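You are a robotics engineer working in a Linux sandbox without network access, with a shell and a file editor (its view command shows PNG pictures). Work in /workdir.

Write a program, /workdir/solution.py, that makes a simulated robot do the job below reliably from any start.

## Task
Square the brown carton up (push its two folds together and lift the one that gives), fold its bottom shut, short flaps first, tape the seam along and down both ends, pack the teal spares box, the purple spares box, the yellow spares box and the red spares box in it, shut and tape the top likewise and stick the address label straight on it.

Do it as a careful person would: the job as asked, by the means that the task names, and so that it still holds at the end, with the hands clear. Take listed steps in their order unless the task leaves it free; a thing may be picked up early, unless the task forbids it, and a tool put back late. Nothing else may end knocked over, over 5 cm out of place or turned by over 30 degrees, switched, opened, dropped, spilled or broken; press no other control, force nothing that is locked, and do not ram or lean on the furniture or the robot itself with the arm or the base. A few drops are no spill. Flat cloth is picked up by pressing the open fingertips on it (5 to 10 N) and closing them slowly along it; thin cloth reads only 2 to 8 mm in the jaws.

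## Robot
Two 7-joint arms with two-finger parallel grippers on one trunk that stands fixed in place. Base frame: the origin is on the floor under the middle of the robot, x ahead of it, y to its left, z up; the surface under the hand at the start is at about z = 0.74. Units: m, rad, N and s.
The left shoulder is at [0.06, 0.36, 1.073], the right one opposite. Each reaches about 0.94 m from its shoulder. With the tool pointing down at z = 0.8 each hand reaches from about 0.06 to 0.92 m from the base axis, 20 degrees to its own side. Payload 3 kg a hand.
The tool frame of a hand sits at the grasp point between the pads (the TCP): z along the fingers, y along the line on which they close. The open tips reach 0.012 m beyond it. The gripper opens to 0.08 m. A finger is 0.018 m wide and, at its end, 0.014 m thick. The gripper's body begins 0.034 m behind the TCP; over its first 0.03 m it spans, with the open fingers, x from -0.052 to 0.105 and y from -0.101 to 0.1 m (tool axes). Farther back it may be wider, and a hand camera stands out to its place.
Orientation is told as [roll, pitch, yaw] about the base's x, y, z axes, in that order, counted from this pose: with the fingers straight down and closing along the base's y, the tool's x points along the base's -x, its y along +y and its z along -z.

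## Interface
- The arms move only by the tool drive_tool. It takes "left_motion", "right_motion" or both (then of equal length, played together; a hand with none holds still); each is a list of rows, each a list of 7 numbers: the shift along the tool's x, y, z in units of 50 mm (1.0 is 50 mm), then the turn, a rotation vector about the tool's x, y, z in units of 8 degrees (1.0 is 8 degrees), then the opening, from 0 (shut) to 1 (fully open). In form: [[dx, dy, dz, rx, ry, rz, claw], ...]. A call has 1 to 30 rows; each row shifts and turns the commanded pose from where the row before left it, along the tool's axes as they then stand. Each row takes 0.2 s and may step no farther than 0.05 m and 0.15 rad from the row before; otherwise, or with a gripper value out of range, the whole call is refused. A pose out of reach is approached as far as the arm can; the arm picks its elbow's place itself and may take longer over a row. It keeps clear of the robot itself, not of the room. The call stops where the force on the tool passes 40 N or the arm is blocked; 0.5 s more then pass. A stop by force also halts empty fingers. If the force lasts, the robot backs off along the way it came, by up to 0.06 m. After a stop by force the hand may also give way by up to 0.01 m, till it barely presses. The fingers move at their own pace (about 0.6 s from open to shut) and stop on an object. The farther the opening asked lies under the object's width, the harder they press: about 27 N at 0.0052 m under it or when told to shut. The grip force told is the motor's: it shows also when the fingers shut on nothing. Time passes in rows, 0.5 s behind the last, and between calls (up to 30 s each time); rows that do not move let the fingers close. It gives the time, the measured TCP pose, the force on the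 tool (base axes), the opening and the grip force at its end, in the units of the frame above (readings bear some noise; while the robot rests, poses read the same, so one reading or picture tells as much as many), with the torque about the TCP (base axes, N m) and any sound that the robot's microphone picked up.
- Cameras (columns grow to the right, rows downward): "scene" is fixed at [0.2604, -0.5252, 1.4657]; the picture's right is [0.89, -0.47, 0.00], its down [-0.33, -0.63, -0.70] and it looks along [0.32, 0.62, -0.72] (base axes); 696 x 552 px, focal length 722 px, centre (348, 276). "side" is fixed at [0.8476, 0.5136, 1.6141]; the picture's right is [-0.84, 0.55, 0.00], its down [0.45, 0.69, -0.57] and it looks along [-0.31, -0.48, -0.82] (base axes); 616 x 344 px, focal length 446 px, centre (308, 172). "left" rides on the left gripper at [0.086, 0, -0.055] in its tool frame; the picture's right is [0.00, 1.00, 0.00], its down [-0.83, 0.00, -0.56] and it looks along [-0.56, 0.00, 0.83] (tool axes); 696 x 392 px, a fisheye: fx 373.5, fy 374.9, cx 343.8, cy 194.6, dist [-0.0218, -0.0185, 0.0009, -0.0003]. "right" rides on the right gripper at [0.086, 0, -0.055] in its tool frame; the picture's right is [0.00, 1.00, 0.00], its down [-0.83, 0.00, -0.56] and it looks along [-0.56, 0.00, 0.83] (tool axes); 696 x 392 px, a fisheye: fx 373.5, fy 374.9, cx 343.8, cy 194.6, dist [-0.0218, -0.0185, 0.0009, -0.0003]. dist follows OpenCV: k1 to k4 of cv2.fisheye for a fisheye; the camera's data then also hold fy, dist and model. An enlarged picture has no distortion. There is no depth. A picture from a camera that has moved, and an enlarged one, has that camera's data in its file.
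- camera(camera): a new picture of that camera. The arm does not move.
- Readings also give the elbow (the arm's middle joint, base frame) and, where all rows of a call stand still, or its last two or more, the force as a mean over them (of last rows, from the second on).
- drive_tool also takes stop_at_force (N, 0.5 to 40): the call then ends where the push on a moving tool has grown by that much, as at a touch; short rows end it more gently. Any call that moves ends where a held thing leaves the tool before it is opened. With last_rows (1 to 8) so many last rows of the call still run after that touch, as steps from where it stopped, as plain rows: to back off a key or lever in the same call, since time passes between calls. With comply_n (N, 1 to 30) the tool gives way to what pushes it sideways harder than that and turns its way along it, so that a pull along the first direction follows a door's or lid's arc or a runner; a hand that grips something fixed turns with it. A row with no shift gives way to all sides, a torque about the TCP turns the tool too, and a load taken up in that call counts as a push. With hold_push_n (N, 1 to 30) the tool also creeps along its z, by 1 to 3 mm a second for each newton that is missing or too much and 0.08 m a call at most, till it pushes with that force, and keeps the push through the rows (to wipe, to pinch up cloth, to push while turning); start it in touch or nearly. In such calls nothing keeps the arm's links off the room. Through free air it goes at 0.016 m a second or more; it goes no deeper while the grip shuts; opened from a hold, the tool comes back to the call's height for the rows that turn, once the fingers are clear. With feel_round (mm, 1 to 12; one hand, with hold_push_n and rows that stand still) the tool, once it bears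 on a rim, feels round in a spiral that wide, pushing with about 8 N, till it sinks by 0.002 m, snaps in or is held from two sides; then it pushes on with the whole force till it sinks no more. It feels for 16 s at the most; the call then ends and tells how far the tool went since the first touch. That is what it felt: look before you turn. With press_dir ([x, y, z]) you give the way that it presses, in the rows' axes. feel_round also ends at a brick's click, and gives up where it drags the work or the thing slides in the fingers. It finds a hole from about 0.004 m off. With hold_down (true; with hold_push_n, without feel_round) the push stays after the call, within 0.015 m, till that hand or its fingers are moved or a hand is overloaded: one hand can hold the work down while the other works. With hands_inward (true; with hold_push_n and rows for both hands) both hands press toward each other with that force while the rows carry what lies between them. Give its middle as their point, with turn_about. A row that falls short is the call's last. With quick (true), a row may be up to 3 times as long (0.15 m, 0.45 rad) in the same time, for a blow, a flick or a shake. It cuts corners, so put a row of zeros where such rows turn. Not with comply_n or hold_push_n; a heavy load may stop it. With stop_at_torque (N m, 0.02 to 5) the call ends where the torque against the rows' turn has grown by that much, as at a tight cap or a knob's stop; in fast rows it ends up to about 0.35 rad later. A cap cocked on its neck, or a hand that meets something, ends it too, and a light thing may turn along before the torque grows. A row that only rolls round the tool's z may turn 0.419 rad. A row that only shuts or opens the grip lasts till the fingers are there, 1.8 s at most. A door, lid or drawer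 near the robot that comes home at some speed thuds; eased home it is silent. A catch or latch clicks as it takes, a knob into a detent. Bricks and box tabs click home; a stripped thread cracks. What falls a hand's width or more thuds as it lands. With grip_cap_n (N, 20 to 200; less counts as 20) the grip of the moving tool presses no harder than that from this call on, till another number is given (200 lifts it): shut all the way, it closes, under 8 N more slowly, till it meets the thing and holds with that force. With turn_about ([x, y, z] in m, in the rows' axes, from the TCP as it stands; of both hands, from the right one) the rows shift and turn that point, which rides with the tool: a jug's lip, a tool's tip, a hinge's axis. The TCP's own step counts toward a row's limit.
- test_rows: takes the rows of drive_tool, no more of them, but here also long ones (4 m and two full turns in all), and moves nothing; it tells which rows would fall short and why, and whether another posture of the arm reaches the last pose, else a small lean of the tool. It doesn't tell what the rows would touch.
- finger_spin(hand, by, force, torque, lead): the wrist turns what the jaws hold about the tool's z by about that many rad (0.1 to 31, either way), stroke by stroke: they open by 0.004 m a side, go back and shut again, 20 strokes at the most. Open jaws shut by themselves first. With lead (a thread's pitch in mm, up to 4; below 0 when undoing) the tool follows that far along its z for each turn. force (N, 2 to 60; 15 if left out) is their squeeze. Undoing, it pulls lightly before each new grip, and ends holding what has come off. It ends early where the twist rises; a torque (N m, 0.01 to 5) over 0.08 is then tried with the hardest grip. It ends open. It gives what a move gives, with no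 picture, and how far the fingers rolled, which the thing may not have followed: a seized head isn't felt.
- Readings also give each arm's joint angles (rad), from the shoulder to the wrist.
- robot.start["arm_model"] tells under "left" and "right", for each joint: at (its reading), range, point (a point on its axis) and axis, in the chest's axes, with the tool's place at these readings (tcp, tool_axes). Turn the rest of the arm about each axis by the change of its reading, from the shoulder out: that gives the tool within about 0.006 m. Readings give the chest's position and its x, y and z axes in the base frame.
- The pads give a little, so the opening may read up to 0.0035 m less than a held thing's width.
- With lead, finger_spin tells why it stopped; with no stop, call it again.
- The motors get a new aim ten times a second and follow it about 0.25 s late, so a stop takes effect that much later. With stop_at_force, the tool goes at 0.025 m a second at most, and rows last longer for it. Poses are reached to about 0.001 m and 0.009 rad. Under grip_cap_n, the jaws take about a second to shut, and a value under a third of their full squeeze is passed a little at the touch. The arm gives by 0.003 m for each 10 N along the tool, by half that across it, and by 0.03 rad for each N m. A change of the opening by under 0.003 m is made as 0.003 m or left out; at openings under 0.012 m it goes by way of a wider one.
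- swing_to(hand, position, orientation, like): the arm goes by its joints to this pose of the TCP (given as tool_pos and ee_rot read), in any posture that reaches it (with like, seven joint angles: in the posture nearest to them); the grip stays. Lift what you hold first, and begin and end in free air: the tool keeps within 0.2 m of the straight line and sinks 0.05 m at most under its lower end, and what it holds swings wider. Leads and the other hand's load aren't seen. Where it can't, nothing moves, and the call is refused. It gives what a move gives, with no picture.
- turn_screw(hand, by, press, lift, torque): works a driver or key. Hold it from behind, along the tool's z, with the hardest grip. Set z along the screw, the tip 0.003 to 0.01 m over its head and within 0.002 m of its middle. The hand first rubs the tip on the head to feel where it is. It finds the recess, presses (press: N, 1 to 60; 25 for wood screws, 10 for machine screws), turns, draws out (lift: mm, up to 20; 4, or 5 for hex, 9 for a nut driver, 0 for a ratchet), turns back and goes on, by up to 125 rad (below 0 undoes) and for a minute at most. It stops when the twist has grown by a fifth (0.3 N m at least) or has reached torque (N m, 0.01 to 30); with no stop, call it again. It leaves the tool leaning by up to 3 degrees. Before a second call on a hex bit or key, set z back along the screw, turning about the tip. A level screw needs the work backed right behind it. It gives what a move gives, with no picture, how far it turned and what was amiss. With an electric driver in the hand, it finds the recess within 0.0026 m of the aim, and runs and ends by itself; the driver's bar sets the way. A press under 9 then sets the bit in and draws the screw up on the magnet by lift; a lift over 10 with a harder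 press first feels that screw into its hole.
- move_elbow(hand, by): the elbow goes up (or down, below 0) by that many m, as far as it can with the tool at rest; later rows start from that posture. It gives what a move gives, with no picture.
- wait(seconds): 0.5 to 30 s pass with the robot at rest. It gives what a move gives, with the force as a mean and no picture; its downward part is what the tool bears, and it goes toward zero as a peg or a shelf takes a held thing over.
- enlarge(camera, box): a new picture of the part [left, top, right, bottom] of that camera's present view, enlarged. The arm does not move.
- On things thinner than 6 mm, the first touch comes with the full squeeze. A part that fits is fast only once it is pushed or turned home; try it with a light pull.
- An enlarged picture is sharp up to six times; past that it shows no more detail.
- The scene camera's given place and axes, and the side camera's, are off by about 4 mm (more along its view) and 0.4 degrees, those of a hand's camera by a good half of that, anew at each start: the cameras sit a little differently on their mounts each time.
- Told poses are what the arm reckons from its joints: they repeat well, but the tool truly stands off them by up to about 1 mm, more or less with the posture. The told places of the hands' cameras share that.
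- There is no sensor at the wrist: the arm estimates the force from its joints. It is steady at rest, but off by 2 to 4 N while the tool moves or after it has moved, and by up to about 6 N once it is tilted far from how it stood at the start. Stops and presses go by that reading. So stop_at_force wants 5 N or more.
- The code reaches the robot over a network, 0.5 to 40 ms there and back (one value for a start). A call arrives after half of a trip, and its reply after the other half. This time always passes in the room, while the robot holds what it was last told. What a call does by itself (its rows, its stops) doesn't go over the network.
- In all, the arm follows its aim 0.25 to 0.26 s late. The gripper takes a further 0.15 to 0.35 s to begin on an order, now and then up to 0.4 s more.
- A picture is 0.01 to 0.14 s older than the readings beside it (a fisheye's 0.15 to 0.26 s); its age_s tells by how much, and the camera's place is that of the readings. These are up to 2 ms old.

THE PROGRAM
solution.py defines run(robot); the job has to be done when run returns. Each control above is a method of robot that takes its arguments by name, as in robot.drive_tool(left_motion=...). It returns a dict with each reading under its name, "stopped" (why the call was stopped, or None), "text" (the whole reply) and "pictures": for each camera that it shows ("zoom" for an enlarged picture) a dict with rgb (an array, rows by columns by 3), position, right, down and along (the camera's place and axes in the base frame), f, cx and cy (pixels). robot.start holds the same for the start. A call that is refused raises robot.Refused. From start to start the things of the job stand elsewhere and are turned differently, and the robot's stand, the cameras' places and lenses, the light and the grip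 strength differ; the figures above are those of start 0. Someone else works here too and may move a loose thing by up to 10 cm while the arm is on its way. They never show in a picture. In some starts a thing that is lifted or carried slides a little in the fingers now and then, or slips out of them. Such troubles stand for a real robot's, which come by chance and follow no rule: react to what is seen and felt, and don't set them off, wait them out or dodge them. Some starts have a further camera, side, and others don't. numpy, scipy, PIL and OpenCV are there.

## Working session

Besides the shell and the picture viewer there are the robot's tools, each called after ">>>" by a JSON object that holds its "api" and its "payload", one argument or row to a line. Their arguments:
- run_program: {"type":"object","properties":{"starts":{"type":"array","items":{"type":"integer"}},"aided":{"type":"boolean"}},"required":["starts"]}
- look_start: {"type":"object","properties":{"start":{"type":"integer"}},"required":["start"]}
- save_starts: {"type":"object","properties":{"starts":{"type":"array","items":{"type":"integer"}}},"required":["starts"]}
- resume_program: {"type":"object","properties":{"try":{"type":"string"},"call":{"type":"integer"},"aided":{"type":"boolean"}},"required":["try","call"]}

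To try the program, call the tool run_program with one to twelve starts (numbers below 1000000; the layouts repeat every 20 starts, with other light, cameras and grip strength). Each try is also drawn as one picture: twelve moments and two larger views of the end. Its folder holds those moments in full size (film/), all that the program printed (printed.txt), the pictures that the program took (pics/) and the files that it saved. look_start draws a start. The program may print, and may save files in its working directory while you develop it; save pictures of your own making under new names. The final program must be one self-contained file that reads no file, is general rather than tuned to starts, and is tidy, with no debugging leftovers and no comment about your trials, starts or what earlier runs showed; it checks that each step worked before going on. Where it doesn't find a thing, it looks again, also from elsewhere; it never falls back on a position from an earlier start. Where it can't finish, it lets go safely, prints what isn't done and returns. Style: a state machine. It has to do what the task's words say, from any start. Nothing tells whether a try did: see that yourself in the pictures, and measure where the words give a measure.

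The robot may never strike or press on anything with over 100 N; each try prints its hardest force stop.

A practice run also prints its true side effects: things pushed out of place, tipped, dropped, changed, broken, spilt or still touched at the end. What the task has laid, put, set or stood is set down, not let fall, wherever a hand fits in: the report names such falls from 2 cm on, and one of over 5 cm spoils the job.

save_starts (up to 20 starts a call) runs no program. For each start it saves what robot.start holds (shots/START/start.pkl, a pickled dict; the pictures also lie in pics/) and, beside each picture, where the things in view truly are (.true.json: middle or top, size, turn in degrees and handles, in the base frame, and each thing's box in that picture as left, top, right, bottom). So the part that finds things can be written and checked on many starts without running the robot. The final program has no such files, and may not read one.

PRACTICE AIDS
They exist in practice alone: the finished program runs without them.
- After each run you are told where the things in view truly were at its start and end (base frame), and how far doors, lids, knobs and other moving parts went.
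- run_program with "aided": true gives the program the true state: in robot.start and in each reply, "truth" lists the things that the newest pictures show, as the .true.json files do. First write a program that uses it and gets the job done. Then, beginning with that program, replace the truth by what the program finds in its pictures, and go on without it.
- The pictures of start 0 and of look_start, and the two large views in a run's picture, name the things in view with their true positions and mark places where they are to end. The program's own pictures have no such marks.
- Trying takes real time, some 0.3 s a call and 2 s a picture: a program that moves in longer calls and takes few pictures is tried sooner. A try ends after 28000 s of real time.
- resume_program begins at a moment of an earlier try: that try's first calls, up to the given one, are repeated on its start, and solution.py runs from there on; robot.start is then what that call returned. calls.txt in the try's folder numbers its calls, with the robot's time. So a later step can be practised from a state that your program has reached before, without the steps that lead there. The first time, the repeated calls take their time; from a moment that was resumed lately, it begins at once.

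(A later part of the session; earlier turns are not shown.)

```bash
cd /workdir; cat src/p2_vision.py
```

```text
# -------------------------------------------------------------------- vision

CAMERA = vec(0.086, 0.0, -0.055)        # a hand's camera in its tool frame
CAMERA_TILT = 34.3

COLOURS = {                             # hue, its tolerance, least and most saturation
    'brown': (-58, 13, 0.20, 0.70),
    'orange': (-60, 12, 0.47, 9.0),
    'yellow': (-79, 9, 0.30, 9.0),
    'red': (-5, 20, 0.20, 9.0),
    'teal': (178, 25, 0.12, 9.0),
    'purple': (64, 22, 0.18, 9.0),
}

FOUND = 0.55                            # the share of an outline that has to be seen
SURE = 0.75                             # the share that spares a search

CELL = 0.004                            # the grid on which things are searched
GRID = np.stack(np.meshgrid(np.arange(0.05, 1.15, CELL), np.arange(-0.85, 0.85, CELL),
                            indexing='ij'), -1)
BORDER = 56                             # cells round the grid that hold no thing's middle
PLACES = GRID[BORDER:-BORDER, BORDER:-BORDER]


def viewpoint(target, distance, yaw, tilt):
    """The goal from which the camera faces yaw and sees target, tilt off vertical."""
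    R = rz(yaw) @ ry(CAMERA_TILT - 5 - tilt) @ DOWN
    sight = rz(yaw) @ vec(sin(tilt), 0, -cos(tilt))
    return Goal(target - distance * sight - R @ CAMERA, R, 1.0)


def sample(image, uv):
    maps = uv.reshape(len(uv), -1, 2).astype(np.float32)
    found = cv2.remap(image, maps, None, cv2.INTER_LINEAR, borderValue=0)
    return found.reshape(uv.shape[:-1] + image.shape[2:])


def level(outline, z):
    return np.c_[outline, np.full(len(outline), z)]


def prism(outline, low, high):
    """The faces of an upright prism, each with four corners."""
    below, above = level(outline, low), level(outline, high)
    sides = np.stack([below, np.roll(below, 1, 0), np.roll(above, 1, 0), above], 1)
    top = [above[[k, k + 1, -k - 2, -k - 1]] for k in range(len(above) // 2 - 1)]
    return np.concatenate([sides, top])


def rectangle(x0, x1, y0, y1):
    return np.array([[x0, y0], [x1, y0], [x1, y1], [x0, y1]])


def circle(centre, radius, count=24):
    angles = np.linspace(0, 360, count, endpoint=False)
    return centre[:2] + radius * np.c_[cos(angles), sin(angles)]


class Eye:
    """A hand's camera: how it sits on its mount, and how it renders grey."""

    spread = vec(0.0025, 0.0025, 0.003, 0.25, 0.25, 0.25)

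    def __init__(self):
        self.values = np.zeros(6)
        self.prior = np.zeros(6)
        self.grey = None


class View:
    """One picture of a hand's camera."""

    def __init__(self, picture, eye, pose, width):
        self.picture, self.eye = picture, eye
        self.rgb = picture['rgb'].astype(np.float32)
        self.axes = np.array([picture[k] for k in ('right', 'down', 'along')]).T
        self.open = np.zeros(self.rgb.shape[:2], np.float32)
        self.open[3:-3, 3:-3] = 1
        for s in (1, -1):
            finger = prism(rectangle(-0.012, 0.011, s * (width / 2 - 0.003),
                                     s * (width / 2 + 0.028)), -0.034, TIP + 0.002)
            finger[..., 1] -= s * 0.01 * (abs(finger[..., 1]) > width / 2) * (finger[..., 2] > 0)
            self.open *= 1 - self.cover(finger @ pose[1].T + pose[0])
        shades = np.log(cv2.GaussianBlur(self.rgb, (0, 0), 0.8) + 6)
        if eye.grey is None:
            eye.grey = self.table_shade(shades)
        red, green, blue = np.moveaxis(shades - eye.grey, -1, 0)
        self.hue = np.degrees(np.arctan2(blue - green, red - green))
        self.saturation = np.hypot(blue - green, red - green)
        self.light = np.minimum(np.minimum(red, green), blue)
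        self.masks = {}

    def table_shade(self, shades):
        uv = self.project(level(GRID[90:180:2, 90:340:2].reshape(-1, 2), TABLE))
        found = sample(shades, uv[sample(self.open, uv) > 0.99])
        tint = np.ptp(found, axis=1)
        return np.median(found[tint < np.percentile(tint, 25) + 0.08], axis=0)

    def project(self, points):
        pic, mount = self.picture, self.eye.values
        q = (points - pic['position']) @ self.axes - mount[:3]
        q = q - np.cross(np.radians(mount[3:]), q)
        radius = np.maximum(np.hypot(q[..., 0], q[..., 1]), 1e-9)
        angle = np.minimum(np.arctan2(radius, q[..., 2]), 1.4)
        angle = angle * np.polyval([*pic['dist'][::-1], 1], angle ** 2)
        scale = (angle / radius)[..., None] * (pic['f'], pic['fy'])
        return q[..., :2] * scale + (pic['cx'], pic['cy'])

    def cover(self, faces):
        """Where in the picture these faces lie."""
        steps = np.linspace(0, 1, 6, endpoint=False)[:, None]
        rims = faces[:, :, None] + steps * (np.roll(faces, -1, 1) - faces)[:, :, None]
        covered = np.zeros(self.rgb.shape[:2], np.uint8)
        for rim in self.project(rims.reshape(len(faces), -1, 3)):
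            cv2.fillPoly(covered, [np.round(rim * 16).astype(np.int32)], 1, shift=4)
        return covered.astype(np.float32)

    def mask(self, colour):
        """How much each pixel has this colour: 1 or more where it has."""
        if colour not in self.masks:
            if colour == 'white':
                mask = self.light / 0.3
            elif colour == 'dim':
                mask = 1 - self.light / 0.3
            elif colour == 'dark':
                mask = np.clip(-self.light / 0.35, 0, 1) * (self.saturation < 0.2)
            else:
                hue, tolerance, least, most = COLOURS[colour]
                mask = ((abs(wrap(self.hue - hue)) < tolerance)
                        & (self.saturation > least) & (self.saturation < most))
            self.masks[colour] = mask.astype(np.float32)
        return self.masks[colour]


def around(point, radius):
    """The places within radius of a point."""
    return np.linalg.norm(PLACES - point[:2], axis=-1) < radius


def share(views, colour, points):
    """For each point, the share of the views showing it that show this colour there."""
    hits, seen = 0.0, 0.0
    for view in views:
        uv = view.project(points)
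        shown = sample(view.open, uv)
        hits = hits + shown * np.clip(sample(view.mask(colour), uv), 0, 1)
        seen = seen + shown
    return np.where(seen > 0.5, hits / np.maximum(seen, 0.5), np.nan)


class Thing:
    """A solid on the table. Its values are x, y, yaw and those that shape it."""

    yaws = np.arange(-90, 90, 5)
    shape = ()                          # (usual value, spread) of the further values

    def __init__(self, x=0.0, y=0.0, yaw=0.0):
        self.values = vec(x, y, yaw, *[usual for usual, _ in self.shape])
        self.prior = self.values.copy()
        self.spread = vec(0.02, 0.02, 10, *[spread for _, spread in self.shape])
        self.support = 0.0              # the share of its outline that was found
        self.base = TABLE               # the height of what it stands on
        self.dropped = False
        self.failed_grasps = []

    @property
    def frame(self):
        return Frame(*self.values[:3], self.base)

    def parts(self):
        """[(colour, faces)] in its own frame."""
        raise NotImplementedError

    def marks(self):
        """[(colour, points)]: where it shows which colour, to search by."""
        raise NotImplementedError

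    def search(self, views, allowed):
        """Move to the allowed place where the marks agree best with the views."""
        maps, marks = {}, []
        for colour, points in self.marks():
            for point in points:
                key = colour, round(point[2] / 0.005) * 0.005
                if key not in maps:
                    plane = np.dstack([GRID, np.full(GRID.shape[:2], self.base + key[1])])
                    maps[key] = np.nan_to_num(share(views, colour, plane), nan=0.4)
                marks.append((maps[key], point))
        rows, columns = PLACES.shape[:2]
        self.values[3:] = self.prior[3:]
        best = -1.0
        for yaw in self.yaws:
            total = np.zeros((rows, columns), np.float32)
            for found, point in marks:
                i, j = np.round(rz(yaw) @ point / CELL).astype(int)[:2] + BORDER
                total += found[i:i + rows, j:j + columns]
            total = cv2.blur(total, (3, 3)) * allowed / len(marks)
            cell = np.unravel_index(total.argmax(), total.shape)
            if total[cell] > best:
                best = total[cell]
                self.values[:3] = self.prior[:3] = *PLACES[cell], yaw


def agreement(thing, views):
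    """In pixels, how far the thing's silhouette covers its colour and nothing else."""
    return sum(np.vdot(view.cover(thing.frame.to_base(faces)) * view.open,
                       np.minimum(view.mask(colour), 1) - 0.5)
               for view in views for colour, faces in thing.parts())


def try_values(thing, views, which, choices, margin=0.0):
    """Give some of a thing's values the choice that agrees clearly better with the views."""
    best, best_score = thing.values[which].copy(), agreement(thing, views) + margin
    for choice in choices:
        thing.values[which] = choice
        score = agreement(thing, views)
        if score > best_score:
            best, best_score = choice, score
            thing.prior[which] = choice
    thing.values[which] = best


class Outline:
    """Points of one part's outline, matched to the edges that a view shows."""

    def __init__(self, thing, part, view, reach):
        self.thing, self.part, self.view = thing, part, view
        colour, faces = thing.parts()[part]
        faces = thing.frame.to_base(faces)
        corners = faces.shape[1]
        ends = view.project(faces)
        counts = (np.linalg.norm(np.roll(ends, -1, 1) - ends, axis=-1) // 6 + 1).astype(int)
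        self.first = np.repeat(np.arange(counts.size), counts.ravel())
        self.second = self.first // corners * corners + (self.first + 1) % corners
        self.along = np.concatenate([(np.arange(n) + 0.5) / n for n in counts.ravel()])[:, None]
        uv = self.pixels()
        run = self.pixels(0.01) - uv
        normal = run[:, ::-1] * (1, -1) / (np.linalg.norm(run, axis=1, keepdims=True) + 1e-9)
        covered = view.cover(faces)
        ahead, behind = (sample(covered, uv + 2.5 * s * normal) for s in (1, -1))
        self.normal = normal * np.sign(behind - ahead)[:, None]
        lines = uv[:, None] + np.arange(-reach - 3, reach + 4)[:, None] * self.normal[:, None]
        shown = (abs(behind - ahead) > 0.9) & (sample(view.open, lines).min(axis=1) > 0.99)
        self.shown = int(shown.sum())
        profile = sample(view.mask(colour), lines)
        n = 2 * reach + 1
        fall = sum(profile[:, k:k + n] - profile[:, k + 4:k + 4 + n] for k in range(3)) / 3
        offsets = np.arange(-reach, reach + 1)
        nearness = np.minimum(fall, 1) + 0.1 * fall - 0.25 * abs(offsets) / (reach + 3)
        self.edge = uv + offsets[nearness.argmax(axis=1), None] * self.normal
        for _ in range(2):
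            self.edge = self.edge + self.halfway(self.edge)[:, None] * self.normal
        keep = shown & (fall.max(axis=1) > 0.5)
        for name in ('first', 'second', 'along', 'normal', 'edge'):
            setattr(self, name, getattr(self, name)[keep])

    def halfway(self, uv):
        """How far out from uv the colour is halfway between inside and outside."""
        line = uv[:, None] + np.linspace(-2.5, 2.5, 11)[:, None] * self.normal[:, None]
        shades = sample(self.view.rgb, line)
        shades = shades - shades[:, -1:]
        inside = shades[:, :1]
        amount = (shades * inside).sum(-1) / ((inside ** 2).sum(-1) + 1e-3)
        return 5.5 * np.clip(amount, 0, 1).mean(axis=1) - 2.75

    def pixels(self, further=0.0):
        corners = self.thing.frame.to_base(self.thing.parts()[self.part][1]).reshape(-1, 3)
        a, b = corners[self.first], corners[self.second]
        return self.view.project(a + (self.along + further) * (b - a))

    def errors(self):
        return ((self.pixels() - self.edge) * self.normal).sum(axis=1)


def fit(things, views, eyes=(), reaches=(12, 6, 3, 3)):
    """Fit the things' outlines to the views, and with eyes, the cameras' mounts too."""
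    unknowns = [(owner, k) for owner in (*things, *eyes) for k in range(len(owner.values))]
    for reach in reaches:
        outlines = [Outline(thing, part, view, reach) for thing in things
                    for part in range(len(thing.parts())) for view in views]
        matched = [outline for outline in outlines if len(outline.edge)]
        for _ in range(2 if matched else 0):
            errors = [outline.errors() for outline in matched]
            slopes = []
            for owner, k in unknowns:
                owner.values[k] += 0.01 * owner.spread[k]
                slopes.append(np.concatenate([
                    o.errors() - e if owner in (o.thing, o.view.eye) else 0 * e
                    for o, e in zip(matched, errors)]) / 0.01)
                owner.values[k] -= 0.01 * owner.spread[k]
            slopes, errors = np.array(slopes), np.concatenate(errors)
            weights = 0.3 / (1 + (errors / (0.35 * reach)) ** 2)
            pull = vec(*[(o.prior[k] - o.values[k]) / o.spread[k] for o, k in unknowns])
            steps = np.linalg.solve((slopes * weights) @ slopes.T + np.eye(len(unknowns)),
                                    pull - slopes @ (weights * errors))
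            for (owner, k), step in zip(unknowns, steps):
                owner.values[k] += step * owner.spread[k]
    for thing in things:
        own = [outline for outline in outlines if outline.thing is thing]
        thing.support = sum(len(o.edge) for o in own) / max(sum(o.shown for o in own), 20)
```

```bash
cd /workdir; cp dev/sol.py solution.py; python3 -m pyflakes solution.py; python3 -c "import solution"; rm -rf __pycache__
```

```text
python3.13: No module named pyflakes
```

>>> {"api": "run_program", "payload": {
  "starts": [80,81,82,83,84,85,86,87,88,89]
}}

```text
start 80: the program ran to its end; ended at 1211 s after 565 calls; force stops 0; side effects: none; picture: runs/117_start80/film.png
truly, at the start (base frame, m): brown carton middle [0.511, 0.056, 0.742], turned -79.0 degrees; teal spares box middle [0.474, 0.426, 0.76], turned 50.0 degrees; brown carton inside top [0.467, 0.048, 0.823], turned -79.0 degrees; purple spares box middle [0.495, 0.276, 0.761], turned -171.0 degrees; yellow spares box middle [0.4, 0.311, 0.756], turned 1.0 degrees; red spares box middle [0.685, 0.182, 0.752], turned 68.0 degrees; address label middle [0.673, 0.317, 0.815], turned -72.0 degrees; brown carton back bottom flap middle [0.451, -0.118, 0.751], turned to 0.0 degrees (shut 90.0, open 0.0); brown carton back wall middle [0.541, -0.101, 0.751], turned to 178.0 degrees (shut 90.0, open 0.0); brown carton right bottom flap middle [0.46, -0.147, 0.745], turned to -0.0 degrees (shut 90.0, open 0.0); brown carton right wall middle [0.546, -0.131, 0.745], turned to 2.0 degrees (shut 90.0, open 0.0); brown carton front bottom flap middle [0.421, 0.039, 0.742], turned to 0.0 degrees (shut 90.0, open 0.0); brown carton back top flap middle [0.631,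 -0.084, 0.751], turned to 0.0 degrees (shut 90.0, open 0.0); brown carton left bottom flap middle [0.42, 0.069, 0.748], turned to 0.0 degrees (shut 90.0, open 0.0); brown carton left wall middle [0.506, 0.085, 0.748], turned to 2.0 degrees (shut 90.0, open 0.0); brown carton right top flap middle [0.632, -0.115, 0.745], turned to -0.0 degrees (shut 90.0, open 0.0)
truly, at the end (base frame, m): brown carton middle [0.49, -0.02, 0.792], turned 28.0 degrees; teal spares box middle [0.548, -0.124, 0.763], turned 28.0 degrees; brown carton inside top [0.528, -0.092, 0.748], turned 28.0 degrees; purple spares box middle [0.511, -0.056, 0.764], turned 28.0 degrees; yellow spares box middle [0.549, -0.122, 0.799], turned 29.0 degrees; red spares box middle [0.511, -0.053, 0.798], turned 28.0 degrees; address label middle [0.517, -0.053, 0.845], turned -62.0 degrees; brown carton back top flap middle [0.55, -0.127, 0.843], turned to 90.1 degrees (shut 90.0, open 0.0); brown carton left top flap middle [0.466, -0.125, 0.839], turned to 90.0 degrees (shut 90.0, open 0.0); red tape gun middle [0.543, -0.319, 0.769], turned 23.0 degrees; brown carton back wall middle [0.569, -0.163, 0.792], turned to 91.1 degrees (shut 90.0, open 0.0); label feeder middle [0.698, 0.325, 0.777], turned -72.0 degrees; brown carton front top flap middle [0.509, -0.056, 0.843], turned to 90.3 degrees (shut 90.0, open 0.0); brown carton left wall middle [0.431, -0.144, 0.792], turned to 88.9 degrees (shut 90.0, open 0.0); brown carton right top flap middle [0.593, -0.059, 0.834], turned to 97.6 degrees (shut 90.0, open 0.0); brown carton back bottom flap middle [0.55, -0.127, 0.742], turned to 90.0 degrees (shut 90.0, open 0.0)
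truly, parts that move: brown carton back bottom flap turns from 90 (shut) to 0 (open) degrees: 0 at the start, -28.9 to 90.4 on the way, 90 at the end; brown carton back wall turns from 90 (shut) to 0 (open) degrees: 178 at the start, 45 to 178 on the way, 91.1 at the end; brown carton right bottom flap turns from 90 (shut) to 0 (open) degrees: -0 at the start, -0 to 146.1 on the way, 89.7 at the end; brown carton right wall turns from 90 (shut) to 0 (open) degrees: 2 at the start, 2 to 135 on the way, 88.9 at the end; brown carton front bottom flap turns from 90 (shut) to 0 (open) degrees: 0 at the start, -28 to 90.3 on the way, 90 at the end; brown carton back top flap turns from 90 (shut) to 0 (open) degrees: 0 at the start, -36.4 to 90.5 on the way, 90.1 at the end; brown carton left bottom flap turns from 90 (shut) to 0 (open) degrees: 0 at the start, 0 to 158.4 on the way, 92.7 at the end; brown carton left wall turns from 90 (shut) to 0 (open) degrees: 2 at the start, 2 to 135 on the way, 88.9 at the end

start 81: the program ran to its end; ended at 1191 s after 556 calls; force stops 0; side effects: none; picture: runs/117_start81/film.png
truly, at the start (base frame, m): brown carton middle [0.577, -0.007, 0.742], turned -83.0 degrees; teal spares box middle [0.458, 0.153, 0.76], turned -83.0 degrees; brown carton inside top [0.533, -0.012, 0.823], turned -83.0 degrees; purple spares box middle [0.585, 0.186, 0.761], turned 115.0 degrees; yellow spares box middle [0.684, 0.206, 0.756], turned 177.0 degrees; red spares box middle [0.472, 0.288, 0.752], turned -43.0 degrees; address label middle [0.766, 0.226, 0.815], turned -88.0 degrees; brown carton back wall middle [0.596, -0.166, 0.751], turned to 178.0 degrees (shut 90.0, open 0.0); brown carton back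 top flap middle [0.687, -0.155, 0.751], turned to 0.0 degrees (shut 90.0, open 0.0); brown carton right top flap middle [0.686, -0.186, 0.745], turned to -0.0 degrees (shut 90.0, open 0.0); brown carton right wall middle [0.599, -0.196, 0.745], turned to 2.0 degrees (shut 90.0, open 0.0); brown carton back bottom flap middle [0.505, -0.176, 0.751], turned to 0.0 degrees (shut 90.0, open 0.0); brown carton right bottom flap middle [0.513, -0.206, 0.745], turned to -0.0 degrees (shut 90.0, open 0.0); brown carton front top flap middle [0.668, 0.004, 0.742], turned to 0.0 degrees (shut 90.0, open 0.0); brown carton left top flap middle [0.661, 0.033, 0.748], turned to 0.0 degrees (shut 90.0, open 0.0); brown carton left wall middle [0.574, 0.023, 0.748], turned to 2.0 degrees (shut 90.0, open 0.0)
truly, at the end (base frame, m): brown carton middle [0.494, -0.021, 0.792], turned 29.0 degrees; teal spares box middle [0.554, -0.123, 0.764], turned -151.0 degrees; brown carton inside top [0.533, -0.092, 0.748], turned 29.0 degrees; purple spares box middle [0.517, -0.058, 0.764], turned 30.0 degrees; yellow spares box middle [0.552, -0.12, 0.8], turned 29.0 degrees; address label middle [0.526, -0.052, 0.845], turned -61.0 degrees; brown carton back top flap middle [0.557, -0.126, 0.843], turned to 90.0 degrees (shut 90.0, open 0.0); brown carton left top flap middle [0.472, -0.125, 0.836], turned to 94.5 degrees (shut 90.0, open 0.0); brown carton back wall middle [0.577, -0.162, 0.792], turned to 91.6 degrees (shut 90.0, open 0.0); red tape gun middle [0.612, -0.423, 0.769], turned 14.0 degrees; brown carton front top flap middle [0.514, -0.056, 0.843], turned to 90.4 degrees (shut 90.0, open 0.0); brown carton left wall middle [0.437, -0.145, 0.792], turned to 88.4 degrees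 (shut 90.0, open 0.0); brown carton right top flap middle [0.598, -0.058, 0.838], turned to 91.0 degrees (shut 90.0, open 0.0); brown carton back bottom flap middle [0.557, -0.126, 0.742], turned to 90.0 degrees (shut 90.0, open 0.0); brown carton left bottom flap middle [0.472, -0.125, 0.745], turned to 89.7 degrees (shut 90.0, open 0.0); label feeder middle [0.792, 0.226, 0.777], turned -88.0 degrees
truly, parts that move: brown carton back wall turns from 90 (shut) to 0 (open) degrees: 178 at the start, 45 to 178 on the way, 91.6 at the end; brown carton back top flap turns from 90 (shut) to 0 (open) degrees: 0 at the start, -36.6 to 90.3 on the way, 90 at the end; brown carton right top flap turns from 90 (shut) to 0 (open) degrees: -0 at the start, -0 to 147.1 on the way, 91 at the end; brown carton right wall turns from 90 (shut) to 0 (open) degrees: 2 at the start, 2 to 135 on the way, 88.4 at the end; brown carton back bottom flap turns from 90 (shut) to 0 (open) degrees: 0 at the start, -28.3 to 90.5 on the way, 90 at the end; brown carton right bottom flap turns from 90 (shut) to 0 (open) degrees: -0 at the start, -0 to 155.2 on the way, 90.9 at the end; brown carton front top flap turns from 90 (shut) to 0 (open) degrees: 0 at the start, -35.6 to 90.5 on the way, 90.4 at the end; brown carton left top flap turns from 90 (shut) to 0 (open) degrees: 0 at the start, 0 to 155.1 on the way, 94.5 at the end

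start 82: the program ran to its end; ended at 1227 s after 576 calls; force stops 0; side effects: none; picture: runs/117_start82/film.png
truly, at the start (base frame, m): brown carton middle [0.623, -0.043, 0.742], turned -70.0 degrees; teal spares box middle [0.466, 0.112, 0.76], turned -63.0 degrees; brown carton inside top [0.581, -0.059, 0.823], turned -70.0 degrees; purple spares box middle [0.603, 0.148, 0.761], turned -128.0 degrees; yellow spares box middle [0.533, 0.342, 0.756], turned -135.0 degrees; red spares box middle [0.463, 0.212, 0.752], turned -95.0 degrees; address label middle [0.721, 0.169, 0.815], turned -73.0 degrees; brown carton back bottom flap middle [0.592, -0.225, 0.751], turned to 0.0 degrees (shut 90.0, open 0.0); brown carton back wall middle [0.678, -0.193, 0.751], turned to 178.0 degrees (shut 90.0, open 0.0); brown carton right bottom flap middle [0.606, -0.252, 0.745], turned to -0.0 degrees (shut 90.0, open 0.0); brown carton right wall middle [0.688, -0.222, 0.745], turned to 2.0 degrees (shut 90.0, open 0.0); brown carton front bottom flap middle [0.537, -0.075, 0.742], turned to 0.0 degrees (shut 90.0, open 0.0); brown carton left bottom flap middle [0.53, -0.045, 0.748], turned to 0.0 degrees (shut 90.0, open 0.0); brown carton left wall middle [0.612, -0.015, 0.748], turned to 2.0 degrees (shut 90.0, open 0.0); brown carton back top flap middle [0.764, -0.162, 0.751], turned to 0.0 degrees (shut 90.0, open 0.0); brown carton front top flap middle [0.708, -0.012, 0.742], turned to 0.0 degrees (shut 90.0, open 0.0)
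truly, at the end (base frame, m): brown carton middle [0.492, -0.019, 0.792], turned 28.0 degrees; teal spares box middle [0.549, -0.123, 0.763], turned -152.0 degrees; brown carton inside top [0.531, -0.091, 0.748], turned 28.0 degrees; purple spares box middle [0.514, -0.056, 0.764], turned -152.0 degrees; yellow spares box middle [0.549, -0.121, 0.799], turned -152.0 degrees; red spares box middle [0.514, -0.056, 0.798], turned 29.0 degrees; address label middle [0.522, -0.051, 0.845], turned -62.0 degrees; brown carton back top flap middle [0.552, -0.126, 0.843], turned to 90.1 degrees (shut 90.0, open 0.0); brown carton left top flap middle [0.469, -0.124, 0.838], turned to 92.3 degrees (shut 90.0, open 0.0); brown carton back wall middle [0.572, -0.162, 0.792], turned to 91.0 degrees (shut 90.0, open 0.0); brown carton front top flap middle [0.511, -0.055, 0.843], turned to 90.4 degrees (shut 90.0, open 0.0); brown carton left wall middle [0.433, -0.144, 0.792], turned to 89.0 degrees (shut 90.0, open 0.0); brown carton right top flap middle [0.595, -0.057, 0.837], turned to 93.0 degrees (shut 90.0, open 0.0); red tape gun middle [0.658, -0.432, 0.769], turned 7.0 degrees; brown carton back bottom flap middle [0.552, -0.126, 0.742], turned to 90.0 degrees (shut 90.0, open 0.0); brown carton left bottom flap middle [0.469, -0.124, 0.749], turned to 94.9 degrees (shut 90.0, open 0.0)
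truly, parts that move: brown carton back bottom flap turns from 90 (shut) to 0 (open) degrees: 0 at the start, -28.2 to 90.7 on the way, 90 at the end; brown carton back wall turns from 90 (shut) to 0 (open) degrees: 178 at the start, 45 to 178 on the way, 91 at the end; brown carton right bottom flap turns from 90 (shut) to 0 (open) degrees: -0 at the start, -0 to 145.3 on the way, 89.7 at the end; brown carton right wall turns from 90 (shut) to 0 (open) degrees: 2 at the start, 2 to 135 on the way, 89 at the end; brown carton front bottom flap turns from 90 (shut) to 0 (open) degrees: 0 at the start, -27.6 to 90.7 on the way, 90 at the end; brown carton left bottom flap turns from 90 (shut) to 0 (open) degrees: 0 at the start, 0 to 161.5 on the way, 94.9 at the end; brown carton left wall turns from 90 (shut) to 0 (open) degrees: 2 at the start, 2 to 135 on the way, 89 at the end; brown carton back top flap turns from 90 (shut) to 0 (open) degrees: 0 at the start, -35.9 to 90.5 on the way, 90.1 at the end

start 83: the program ran to its end; ended at 1142 s after 535 calls; force stops 0; side effects: none; picture: runs/117_start83/film.png
truly, at the start (base frame, m): brown carton middle [0.573, -0.035, 0.742], turned -90.0 degrees; teal spares box middle [0.443, 0.155, 0.76], turned 22.0 degrees; brown carton inside top [0.528, -0.035, 0.823], turned -90.0 degrees; purple spares box middle [0.586, 0.351, 0.761], turned 36.0 degrees; yellow spares box middle [0.432, 0.286, 0.756], turned 140.0 degrees; red spares box middle [0.776, 0.099, 0.752], turned 77.0 degrees; address label middle [0.73, 0.215, 0.815], turned -90.0 degrees; brown carton back top flap middle [0.664, -0.195, 0.751], turned to 0.0 degrees (shut 90.0, open 0.0); brown carton back wall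 middle [0.573, -0.195, 0.751], turned to 178.0 degrees (shut 90.0, open 0.0); brown carton front top flap middle [0.664, -0.035, 0.742], turned to 0.0 degrees (shut 90.0, open 0.0); brown carton right top flap middle [0.66, -0.225, 0.745], turned to -0.0 degrees (shut 90.0, open 0.0); brown carton left top flap middle [0.66, -0.005, 0.748], turned to 0.0 degrees (shut 90.0, open 0.0); brown carton right wall middle [0.573, -0.225, 0.745], turned to 2.0 degrees (shut 90.0, open 0.0); brown carton left wall middle [0.573, -0.005, 0.748], turned to 2.0 degrees (shut 90.0, open 0.0); brown carton back bottom flap middle [0.482, -0.195, 0.751], turned to 0.0 degrees (shut 90.0, open 0.0); brown carton front bottom flap middle [0.482, -0.035, 0.742], turned to 0.0 degrees (shut 90.0, open 0.0)
truly, at the end (base frame, m): brown carton middle [0.489, -0.02, 0.792], turned 29.0 degrees; brown carton inside top [0.528, -0.092, 0.748], turned 29.0 degrees; purple spares box middle [0.51, -0.057, 0.764], turned -151.0 degrees; yellow spares box middle [0.547, -0.121, 0.799], turned 119.0 degrees; address label middle [0.511, -0.057, 0.845], turned -61.0 degrees; brown carton back top flap middle [0.553, -0.125, 0.843], turned to 90.0 degrees (shut 90.0, open 0.0); brown carton left top flap middle [0.468, -0.123, 0.836], turned to 94.2 degrees (shut 90.0, open 0.0); brown carton back wall middle [0.573, -0.161, 0.792], turned to 92.3 degrees (shut 90.0, open 0.0); red tape gun middle [0.606, -0.44, 0.769], turned 11.0 degrees; brown carton front top flap middle [0.508, -0.056, 0.843], turned to 90.3 degrees (shut 90.0, open 0.0); brown carton left wall middle [0.433, -0.144, 0.792], turned to 87.7 degrees (shut 90.0, open 0.0); brown carton right top flap middle [0.594, -0.058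, 0.837], turned to 93.1 degrees (shut 90.0, open 0.0); label feeder middle [0.756, 0.215, 0.777], turned -90.0 degrees; brown carton back bottom flap middle [0.553, -0.125, 0.742], turned to 90.0 degrees (shut 90.0, open 0.0); brown carton left bottom flap middle [0.468, -0.123, 0.749], turned to 94.3 degrees (shut 90.0, open 0.0); brown carton right wall middle [0.629, -0.037, 0.792], turned to 87.7 degrees (shut 90.0, open 0.0)
truly, parts that move: brown carton back top flap turns from 90 (shut) to 0 (open) degrees: 0 at the start, -36.8 to 90.4 on the way, 90 at the end; brown carton back wall turns from 90 (shut) to 0 (open) degrees: 178 at the start, 45 to 178 on the way, 92.3 at the end; brown carton front top flap turns from 90 (shut) to 0 (open) degrees: 0 at the start, -35.6 to 90.4 on the way, 90.3 at the end; brown carton right top flap turns from 90 (shut) to 0 (open) degrees: -0 at the start, -0 to 153 on the way, 93.1 at the end; brown carton left top flap turns from 90 (shut) to 0 (open) degrees: 0 at the start, 0 to 154.7 on the way, 94.2 at the end; brown carton right wall turns from 90 (shut) to 0 (open) degrees: 2 at the start, 2 to 135 on the way, 87.7 at the end; brown carton left wall turns from 90 (shut) to 0 (open) degrees: 2 at the start, 2 to 135 on the way, 87.7 at the end; brown carton back bottom flap turns from 90 (shut) to 0 (open) degrees: 0 at the start, -27.9 to 90.3 on the way, 90 at the end

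start 84: the program ran to its end; ended at 1241 s after 588 calls; force stops 0; side effects: none; picture: runs/117_start84/film.png
truly, at the start (base frame, m): brown carton middle [0.526, 0.041, 0.742], turned -102.0 degrees; teal spares box middle [0.444, 0.299, 0.76], turned -165.0 degrees; brown carton inside top [0.482, 0.051, 0.823], turned -102.0 degrees; purple spares box middle [0.394, 0.177, 0.761], turned 153.0 degrees; yellow spares box middle [0.61, 0.413, 0.756], turned 3.0 degrees; red spares box middle [0.551, 0.23, 0.752], turned -14.0 degrees; address label middle [0.702, 0.186, 0.815], turned -72.0 degrees; brown carton left top flap middle [0.618, 0.052, 0.748], turned to 0.0 degrees (shut 90.0, open 0.0); brown carton front top flap middle [0.615, 0.022, 0.742], turned to 0.0 degrees (shut 90.0, open 0.0); brown carton back top flap middle [0.582, -0.134, 0.751], turned to 0.0 degrees (shut 90.0, open 0.0); brown carton left wall middle [0.532, 0.071, 0.748], turned to 2.0 degrees (shut 90.0, open 0.0); brown carton back wall middle [0.492, -0.115, 0.751], turned to 178.0 degrees (shut 90.0, open 0.0); label feeder middle [0.727, 0.194, 0.777], turned -72.0 degrees; brown carton right top flap middle [0.571, -0.163, 0.745], turned to -0.0 degrees (shut 90.0, open 0.0); brown carton right wall middle [0.486, -0.145, 0.745], turned to 2.0 degrees (shut 90.0, open 0.0); brown carton left bottom flap middle [0.447, 0.089, 0.748], turned to 0.0 degrees (shut 90.0, open 0.0)
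truly, at the end (base frame, m): brown carton middle [0.495, -0.017, 0.792], turned 28.0 degrees; teal spares box middle [0.554, -0.123, 0.763], turned -151.0 degrees; brown carton inside top [0.534, -0.089, 0.748], turned 28.0 degrees; purple spares box middle [0.517, -0.054, 0.764], turned 28.0 degrees; yellow spares box middle [0.552, -0.119, 0.799], turned 29.0 degrees; red spares box middle [0.514, -0.052, 0.798], turned -152.0 degrees; address label middle [0.521, -0.05, 0.845], turned -61.0 degrees; brown carton back top flap middle [0.557, -0.123, 0.843], turned to 90.0 degrees (shut 90.0, open 0.0); brown carton left top flap middle [0.473, -0.121, 0.836], turned to 94.6 degrees (shut 90.0, open 0.0); brown carton back wall middle [0.576, -0.159, 0.792], turned to 91.5 degrees (shut 90.0, open 0.0); red tape gun middle [0.613, -0.419, 0.769], turned -11.0 degrees; brown carton left wall middle [0.438, -0.141, 0.792], turned to 88.5 degrees (shut 90.0, open 0.0); brown carton front top flap middle [0.515, -0.052, 0.843], turned to 90.4 degrees (shut 90.0, open 0.0); brown carton right top flap middle [0.599, -0.055, 0.838], turned to 91.1 degrees (shut 90.0, open 0.0); label feeder middle [0.727, 0.194, 0.777], turned -72.0 degrees; brown carton back bottom flap middle [0.557, -0.123, 0.742], turned to 90.0 degrees (shut 90.0, open 0.0)
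truly, parts that move: brown carton left top flap turns from 90 (shut) to 0 (open) degrees: 0 at the start, 0 to 155.3 on the way, 94.6 at the end; brown carton front top flap turns from 90 (shut) to 0 (open) degrees: 0 at the start, -33.3 to 90.5 on the way, 90.4 at the end; brown carton back top flap turns from 90 (shut) to 0 (open) degrees: 0 at the start, -35 to 90.4 on the way, 90 at the end; brown carton left wall turns from 90 (shut) to 0 (open) degrees: 2 at the start, 2 to 135 on the way, 88.5 at the end; brown carton back wall turns from 90 (shut) to 0 (open) degrees: 178 at the start, 45 to 178 on the way, 91.5 at the end; brown carton right top flap turns from 90 (shut) to 0 (open) degrees: -0 at the start, -0 to 143.7 on the way, 91.1 at the end; brown carton right wall turns from 90 (shut) to 0 (open) degrees: 2 at the start, 2 to 135 on the way, 88.5 at the end; brown carton left bottom flap turns from 90 (shut) to 0 (open) degrees: 0 at the start, 0 to 148.5 on the way, 89.7 at the end

start 85: the program ran to its end; ended at 1134 s after 522 calls; force stops 0; side effects: none; picture: runs/117_start85/film.png
truly, at the start (base frame, m): brown carton middle [0.524, 0.04, 0.742], turned -69.0 degrees; teal spares box middle [0.629, 0.349, 0.76], turned -138.0 degrees; brown carton inside top [0.483, 0.024, 0.823], turned -69.0 degrees; purple spares box middle [0.593, 0.245, 0.761], turned 67.0 degrees; yellow spares box middle [0.462, 0.233, 0.756], turned -22.0 degrees; red spares box middle [0.491, 0.346, 0.752], turned -132.0 degrees; address label middle [0.703, 0.205, 0.815], turned -102.0 degrees; brown carton back wall middle [0.582, -0.109, 0.751], turned to 178.0 degrees (shut 90.0, open 0.0); brown carton back bottom flap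 middle [0.497, -0.142, 0.751], turned to 0.0 degrees (shut 90.0, open 0.0); brown carton back top flap middle [0.667, -0.076, 0.751], turned to 0.0 degrees (shut 90.0, open 0.0); brown carton front bottom flap middle [0.439, 0.007, 0.742], turned to 0.0 degrees (shut 90.0, open 0.0); brown carton left wall middle [0.514, 0.068, 0.748], turned to 2.0 degrees (shut 90.0, open 0.0); brown carton front top flap middle [0.61, 0.073, 0.742], turned to 0.0 degrees (shut 90.0, open 0.0); brown carton left bottom flap middle [0.432, 0.037, 0.748], turned to 0.0 degrees (shut 90.0, open 0.0); brown carton left top flap middle [0.595, 0.1, 0.748], turned to 0.0 degrees (shut 90.0, open 0.0); carton leaflet middle [0.898, -0.21, 0.873], turned -98.0 degrees
truly, at the end (base frame, m): brown carton middle [0.486, -0.023, 0.792], turned 29.0 degrees; teal spares box middle [0.547, -0.125, 0.763], turned -149.0 degrees; brown carton inside top [0.526, -0.094, 0.748], turned 29.0 degrees; purple spares box middle [0.51, -0.059, 0.764], turned -150.0 degrees; yellow spares box middle [0.546, -0.122, 0.799], turned -59.0 degrees; red spares box middle [0.508, -0.058, 0.798], turned 30.0 degrees; address label middle [0.514, -0.054, 0.845], turned -60.0 degrees; brown carton back top flap middle [0.552, -0.127, 0.843], turned to 90.0 degrees (shut 90.0, open 0.0); brown carton left top flap middle [0.466, -0.126, 0.838], turned to 91.9 degrees (shut 90.0, open 0.0); brown carton back wall middle [0.572, -0.162, 0.792], turned to 92.4 degrees (shut 90.0, open 0.0); red tape gun middle [0.581, -0.446, 0.769], turned 11.0 degrees; brown carton front top flap middle [0.506, -0.058, 0.843], turned to 90.3 degrees (shut 90.0, open 0.0); brown carton left wall middle [0.431, -0.148, 0.792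], turned to 87.6 degrees (shut 90.0, open 0.0); brown carton right top flap middle [0.591, -0.059, 0.837], turned to 93.4 degrees (shut 90.0, open 0.0); label feeder middle [0.729, 0.2, 0.777], turned -102.0 degrees; brown carton back bottom flap middle [0.552, -0.127, 0.742], turned to 90.0 degrees (shut 90.0, open 0.0)
truly, parts that move: brown carton back wall turns from 90 (shut) to 0 (open) degrees: 178 at the start, 45 to 178 on the way, 92.4 at the end; brown carton back bottom flap turns from 90 (shut) to 0 (open) degrees: 0 at the start, -27 to 90.4 on the way, 90 at the end; brown carton back top flap turns from 90 (shut) to 0 (open) degrees: 0 at the start, -36 to 90.4 on the way, 90 at the end; brown carton front bottom flap turns from 90 (shut) to 0 (open) degrees: 0 at the start, -28.5 to 90.4 on the way, 90 at the end; brown carton left wall turns from 90 (shut) to 0 (open) degrees: 2 at the start, 2 to 135 on the way, 87.6 at the end; brown carton front top flap turns from 90 (shut) to 0 (open) degrees: 0 at the start, -33.8 to 90.4 on the way, 90.3 at the end; brown carton left bottom flap turns from 90 (shut) to 0 (open) degrees: 0 at the start, 0 to 153.5 on the way, 89.9 at the end; brown carton left top flap turns from 90 (shut) to 0 (open) degrees: 0 at the start, 0 to 151 on the way, 91.9 at the end

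start 86: the program ran to its end; ended at 1330 s after 635 calls; force stops 0; side effects: none; picture: runs/117_start86/film.png
truly, at the start (base frame, m): brown carton middle [0.48, -0.072, 0.742], turned -82.0 degrees; teal spares box middle [0.64, 0.364, 0.76], turned -93.0 degrees; brown carton inside top [0.436, -0.078, 0.823], turned -82.0 degrees; purple spares box middle [0.578, 0.242, 0.761], turned -102.0 degrees; yellow spares box middle [0.463, 0.169, 0.756], turned 165.0 degrees; red spares box middle [0.465, 0.268, 0.752], turned 159.0 degrees; address label middle [0.759, 0.119, 0.815], turned -130.0 degrees; brown carton back top flap middle [0.593, -0.218, 0.751], turned to 0.0 degrees (shut 90.0, open 0.0); brown carton right top flap middle [0.593, -0.248, 0.745], turned to -0.0 degrees (shut 90.0, open 0.0); brown carton front top flap middle [0.571, -0.059, 0.742], turned to 0.0 degrees (shut 90.0, open 0.0); brown carton left top flap middle [0.563, -0.03, 0.748], turned to 0.0 degrees (shut 90.0, open 0.0); brown carton back wall middle [0.502, -0.23, 0.751], turned to 178.0 degrees (shut 90.0, open 0.0); brown carton right wall middle [0.506, -0.26, 0.745], turned to 2.0 degrees (shut 90.0, open 0.0); brown carton left wall middle [0.476, -0.042, 0.748], turned to 2.0 degrees (shut 90.0, open 0.0); brown carton back bottom flap middle [0.412, -0.243, 0.751], turned to 0.0 degrees (shut 90.0, open 0.0); brown carton right bottom flap middle [0.42, -0.272, 0.745], turned to -0.0 degrees (shut 90.0, open 0.0)
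truly, at the end (base frame, m): brown carton middle [0.484, -0.024, 0.792], turned 27.0 degrees; teal spares box middle [0.542, -0.129, 0.764], turned -152.0 degrees; brown carton inside top [0.522, -0.097, 0.748], turned 27.0 degrees; purple spares box middle [0.506, -0.06, 0.764], turned 28.0 degrees; yellow spares box middle [0.542, -0.127, 0.799], turned -152.0 degrees; address label middle [0.513, -0.057, 0.845], turned -62.0 degrees; brown carton back top flap middle [0.546, -0.131, 0.843], turned to 90.0 degrees (shut 90.0, open 0.0); brown carton left top flap middle [0.461, -0.127, 0.838], turned to 91.4 degrees (shut 90.0, open 0.0); brown carton back wall middle [0.565, -0.167, 0.792], turned to 92.3 degrees (shut 90.0, open 0.0); brown carton front top flap middle [0.503, -0.061, 0.843], turned to 90.3 degrees (shut 90.0, open 0.0); brown carton right top flap middle [0.588, -0.064, 0.839], turned to 90.3 degrees (shut 90.0, open 0.0); brown carton left wall middle [0.425, -0.147, 0.792], turned to 87.7 degrees (shut 90.0, open 0.0); brown carton back bottom flap middle [0.546, -0.131, 0.742], turned to 90.0 degrees (shut 90.0, open 0.0); brown carton left bottom flap middle [0.46, -0.127, 0.748], turned to 93.6 degrees (shut 90.0, open 0.0); red tape gun middle [0.698, -0.464, 0.769], turned 5.0 degrees; brown carton right wall middle [0.624, -0.044, 0.792], turned to 87.7 degrees (shut 90.0, open 0.0)
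truly, parts that move: brown carton back top flap turns from 90 (shut) to 0 (open) degrees: 0 at the start, -35.7 to 90.4 on the way, 90 at the end; brown carton right top flap turns from 90 (shut) to 0 (open) degrees: -0 at the start, -0 to 148.4 on the way, 90.3 at the end; brown carton front top flap turns from 90 (shut) to 0 (open) degrees: 0 at the start, -34.3 to 90.3 on the way, 90.3 at the end; brown carton left top flap turns from 90 (shut) to 0 (open) degrees: 0 at the start, 0 to 150.7 on the way, 91.4 at the end; brown carton back wall turns from 90 (shut) to 0 (open) degrees: 178 at the start, 45 to 178 on the way, 92.3 at the end; brown carton right wall turns from 90 (shut) to 0 (open) degrees: 2 at the start, 2 to 135 on the way, 87.7 at the end; brown carton left wall turns from 90 (shut) to 0 (open) degrees: 2 at the start, 2 to 135 on the way, 87.7 at the end; brown carton back bottom flap turns from 90 (shut) to 0 (open) degrees: 0 at the start, -28.5 to 90.3 on the way, 90 at the end
pack: the left hand did not get hold of the thing
tape: the tape does not stick to the far wall
tape: the tape does not stick to the far wall

start 87: the program ran to its end; ended at 1144 s after 532 calls; force stops 0; side effects: none; picture: runs/117_start87/film.png
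truly, at the start (base frame, m): brown carton middle [0.482, 0.039, 0.742], turned -82.0 degrees; teal spares box middle [0.419, 0.385, 0.76], turned 49.0 degrees; brown carton inside top [0.438, 0.033, 0.823], turned -82.0 degrees; purple spares box middle [0.472, 0.277, 0.761], turned 3.0 degrees; yellow spares box middle [0.522, 0.43, 0.756], turned 39.0 degrees; red spares box middle [0.585, 0.273, 0.752], turned -96.0 degrees; address label middle [0.713, 0.142, 0.815], turned -81.0 degrees; brown carton back wall middle [0.503, -0.12, 0.751], turned to 178.0 degrees (shut 90.0, open 0.0); brown carton back bottom flap middle [0.413, -0.132, 0.751], turned to 0.0 degrees (shut 90.0, open 0.0); brown carton left wall middle [0.478, 0.069, 0.748], turned to 2.0 degrees (shut 90.0, open 0.0); brown carton right wall middle [0.507, -0.15, 0.745], turned to 2.0 degrees (shut 90.0, open 0.0); brown carton back top flap middle [0.594, -0.108, 0.751], turned to 0.0 degrees (shut 90.0, open 0.0); brown carton front bottom flap middle [0.392, 0.027, 0.742], turned to 0.0 degrees (shut 90.0, open 0.0); brown carton left bottom flap middle [0.392, 0.057, 0.748], turned to 0.0 degrees (shut 90.0, open 0.0); brown carton right bottom flap middle [0.42, -0.161, 0.745], turned to -0.0 degrees (shut 90.0, open 0.0); brown carton front top flap middle [0.573, 0.051, 0.742], turned to 0.0 degrees (shut 90.0, open 0.0)
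truly, at the end (base frame, m): brown carton middle [0.491, -0.022, 0.792], turned 28.0 degrees; brown carton inside top [0.53, -0.094, 0.748], turned 28.0 degrees; purple spares box middle [0.513, -0.057, 0.764], turned -152.0 degrees; yellow spares box middle [0.55, -0.125, 0.799], turned 29.0 degrees; red spares box middle [0.511, -0.056, 0.798], turned 29.0 degrees; address label middle [0.523, -0.052, 0.845], turned -61.0 degrees; brown carton back top flap middle [0.552, -0.129, 0.843], turned to 90.1 degrees (shut 90.0, open 0.0); brown carton left top flap middle [0.468, -0.126, 0.838], turned to 91.4 degrees (shut 90.0, open 0.0); brown carton back wall middle [0.571, -0.165, 0.792], turned to 91.1 degrees (shut 90.0, open 0.0); red tape gun middle [0.543, -0.417, 0.769], turned 17.0 degrees; brown carton front top flap middle [0.511, -0.057, 0.843], turned to 90.3 degrees (shut 90.0, open 0.0); brown carton left wall middle [0.433, -0.146, 0.792], turned to 88.9 degrees (shut 90.0, open 0.0); brown carton right top flap middle [0.594, -0.06, 0.837], turned to 92.9 degrees (shut 90.0, open 0.0); brown carton back bottom flap middle [0.552, -0.129, 0.742], turned to 90.0 degrees (shut 90.0, open 0.0); brown carton left bottom flap middle [0.468, -0.126, 0.747], turned to 92.1 degrees (shut 90.0, open 0.0); label feeder middle [0.738, 0.146, 0.777], turned -81.0 degrees
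truly, parts that move: brown carton back wall turns from 90 (shut) to 0 (open) degrees: 178 at the start, 45 to 178 on the way, 91.1 at the end; brown carton back bottom flap turns from 90 (shut) to 0 (open) degrees: 0 at the start, -27.4 to 90.5 on the way, 90 at the end; brown carton left wall turns from 90 (shut) to 0 (open) degrees: 2 at the start, 2 to 135 on the way, 88.9 at the end; brown carton right wall turns from 90 (shut) to 0 (open) degrees: 2 at the start, 2 to 135 on the way, 88.9 at the end; brown carton back top flap turns from 90 (shut) to 0 (open) degrees: 0 at the start, -36.2 to 90.4 on the way, 90.1 at the end; brown carton front bottom flap turns from 90 (shut) to 0 (open) degrees: 0 at the start, -27.7 to 90.6 on the way, 90 at the end; brown carton left bottom flap turns from 90 (shut) to 0 (open) degrees: 0 at the start, 0 to 156.8 on the way, 92.1 at the end; brown carton right bottom flap turns from 90 (shut) to 0 (open) degrees: -0 at the start, -0 to 149 on the way, 89.7 at the end
pack: the left hand did not get hold of the thing

start 88: the program ran to its end; ended at 1368 s after 643 calls; force stops 0; side effects: none; picture: runs/117_start88/film.png
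truly, at the start (base frame, m): brown carton middle [0.616, 0.159, 0.742], turned -99.0 degrees; teal spares box middle [0.579, 0.383, 0.76], turned -154.0 degrees; brown carton inside top [0.572, 0.166, 0.823], turned -99.0 degrees; purple spares box middle [0.432, 0.288, 0.761], turned 72.0 degrees; yellow spares box middle [0.478, 0.367, 0.756], turned 162.0 degrees; red spares box middle [0.516, 0.542, 0.752], turned -123.0 degrees; address label middle [0.698, 0.419, 0.815], turned -102.0 degrees; brown carton back top flap middle [0.681, -0.013, 0.751], turned to 0.0 degrees (shut 90.0, open 0.0); brown carton back wall middle [0.591, 0.001, 0.751], turned to 178.0 degrees (shut 90.0, open 0.0); brown carton back bottom flap middle [0.501, 0.016, 0.751], turned to 0.0 degrees (shut 90.0, open 0.0); brown carton front top flap middle [0.706, 0.145, 0.742], turned to 0.0 degrees (shut 90.0, open 0.0); carton leaflet middle [0.892, 0.074, 0.873], turned -100.0 degrees; brown carton left top flap middle [0.707, 0.175, 0.748], turned to 0.0 degrees (shut 90.0, open 0.0); brown carton left wall middle [0.621, 0.189, 0.748], turned to 2.0 degrees (shut 90.0, open 0.0); brown carton front bottom flap middle [0.526, 0.174, 0.742], turned to 0.0 degrees (shut 90.0, open 0.0); brown carton left bottom flap middle [0.535, 0.203, 0.748], turned to 0.0 degrees (shut 90.0, open 0.0)
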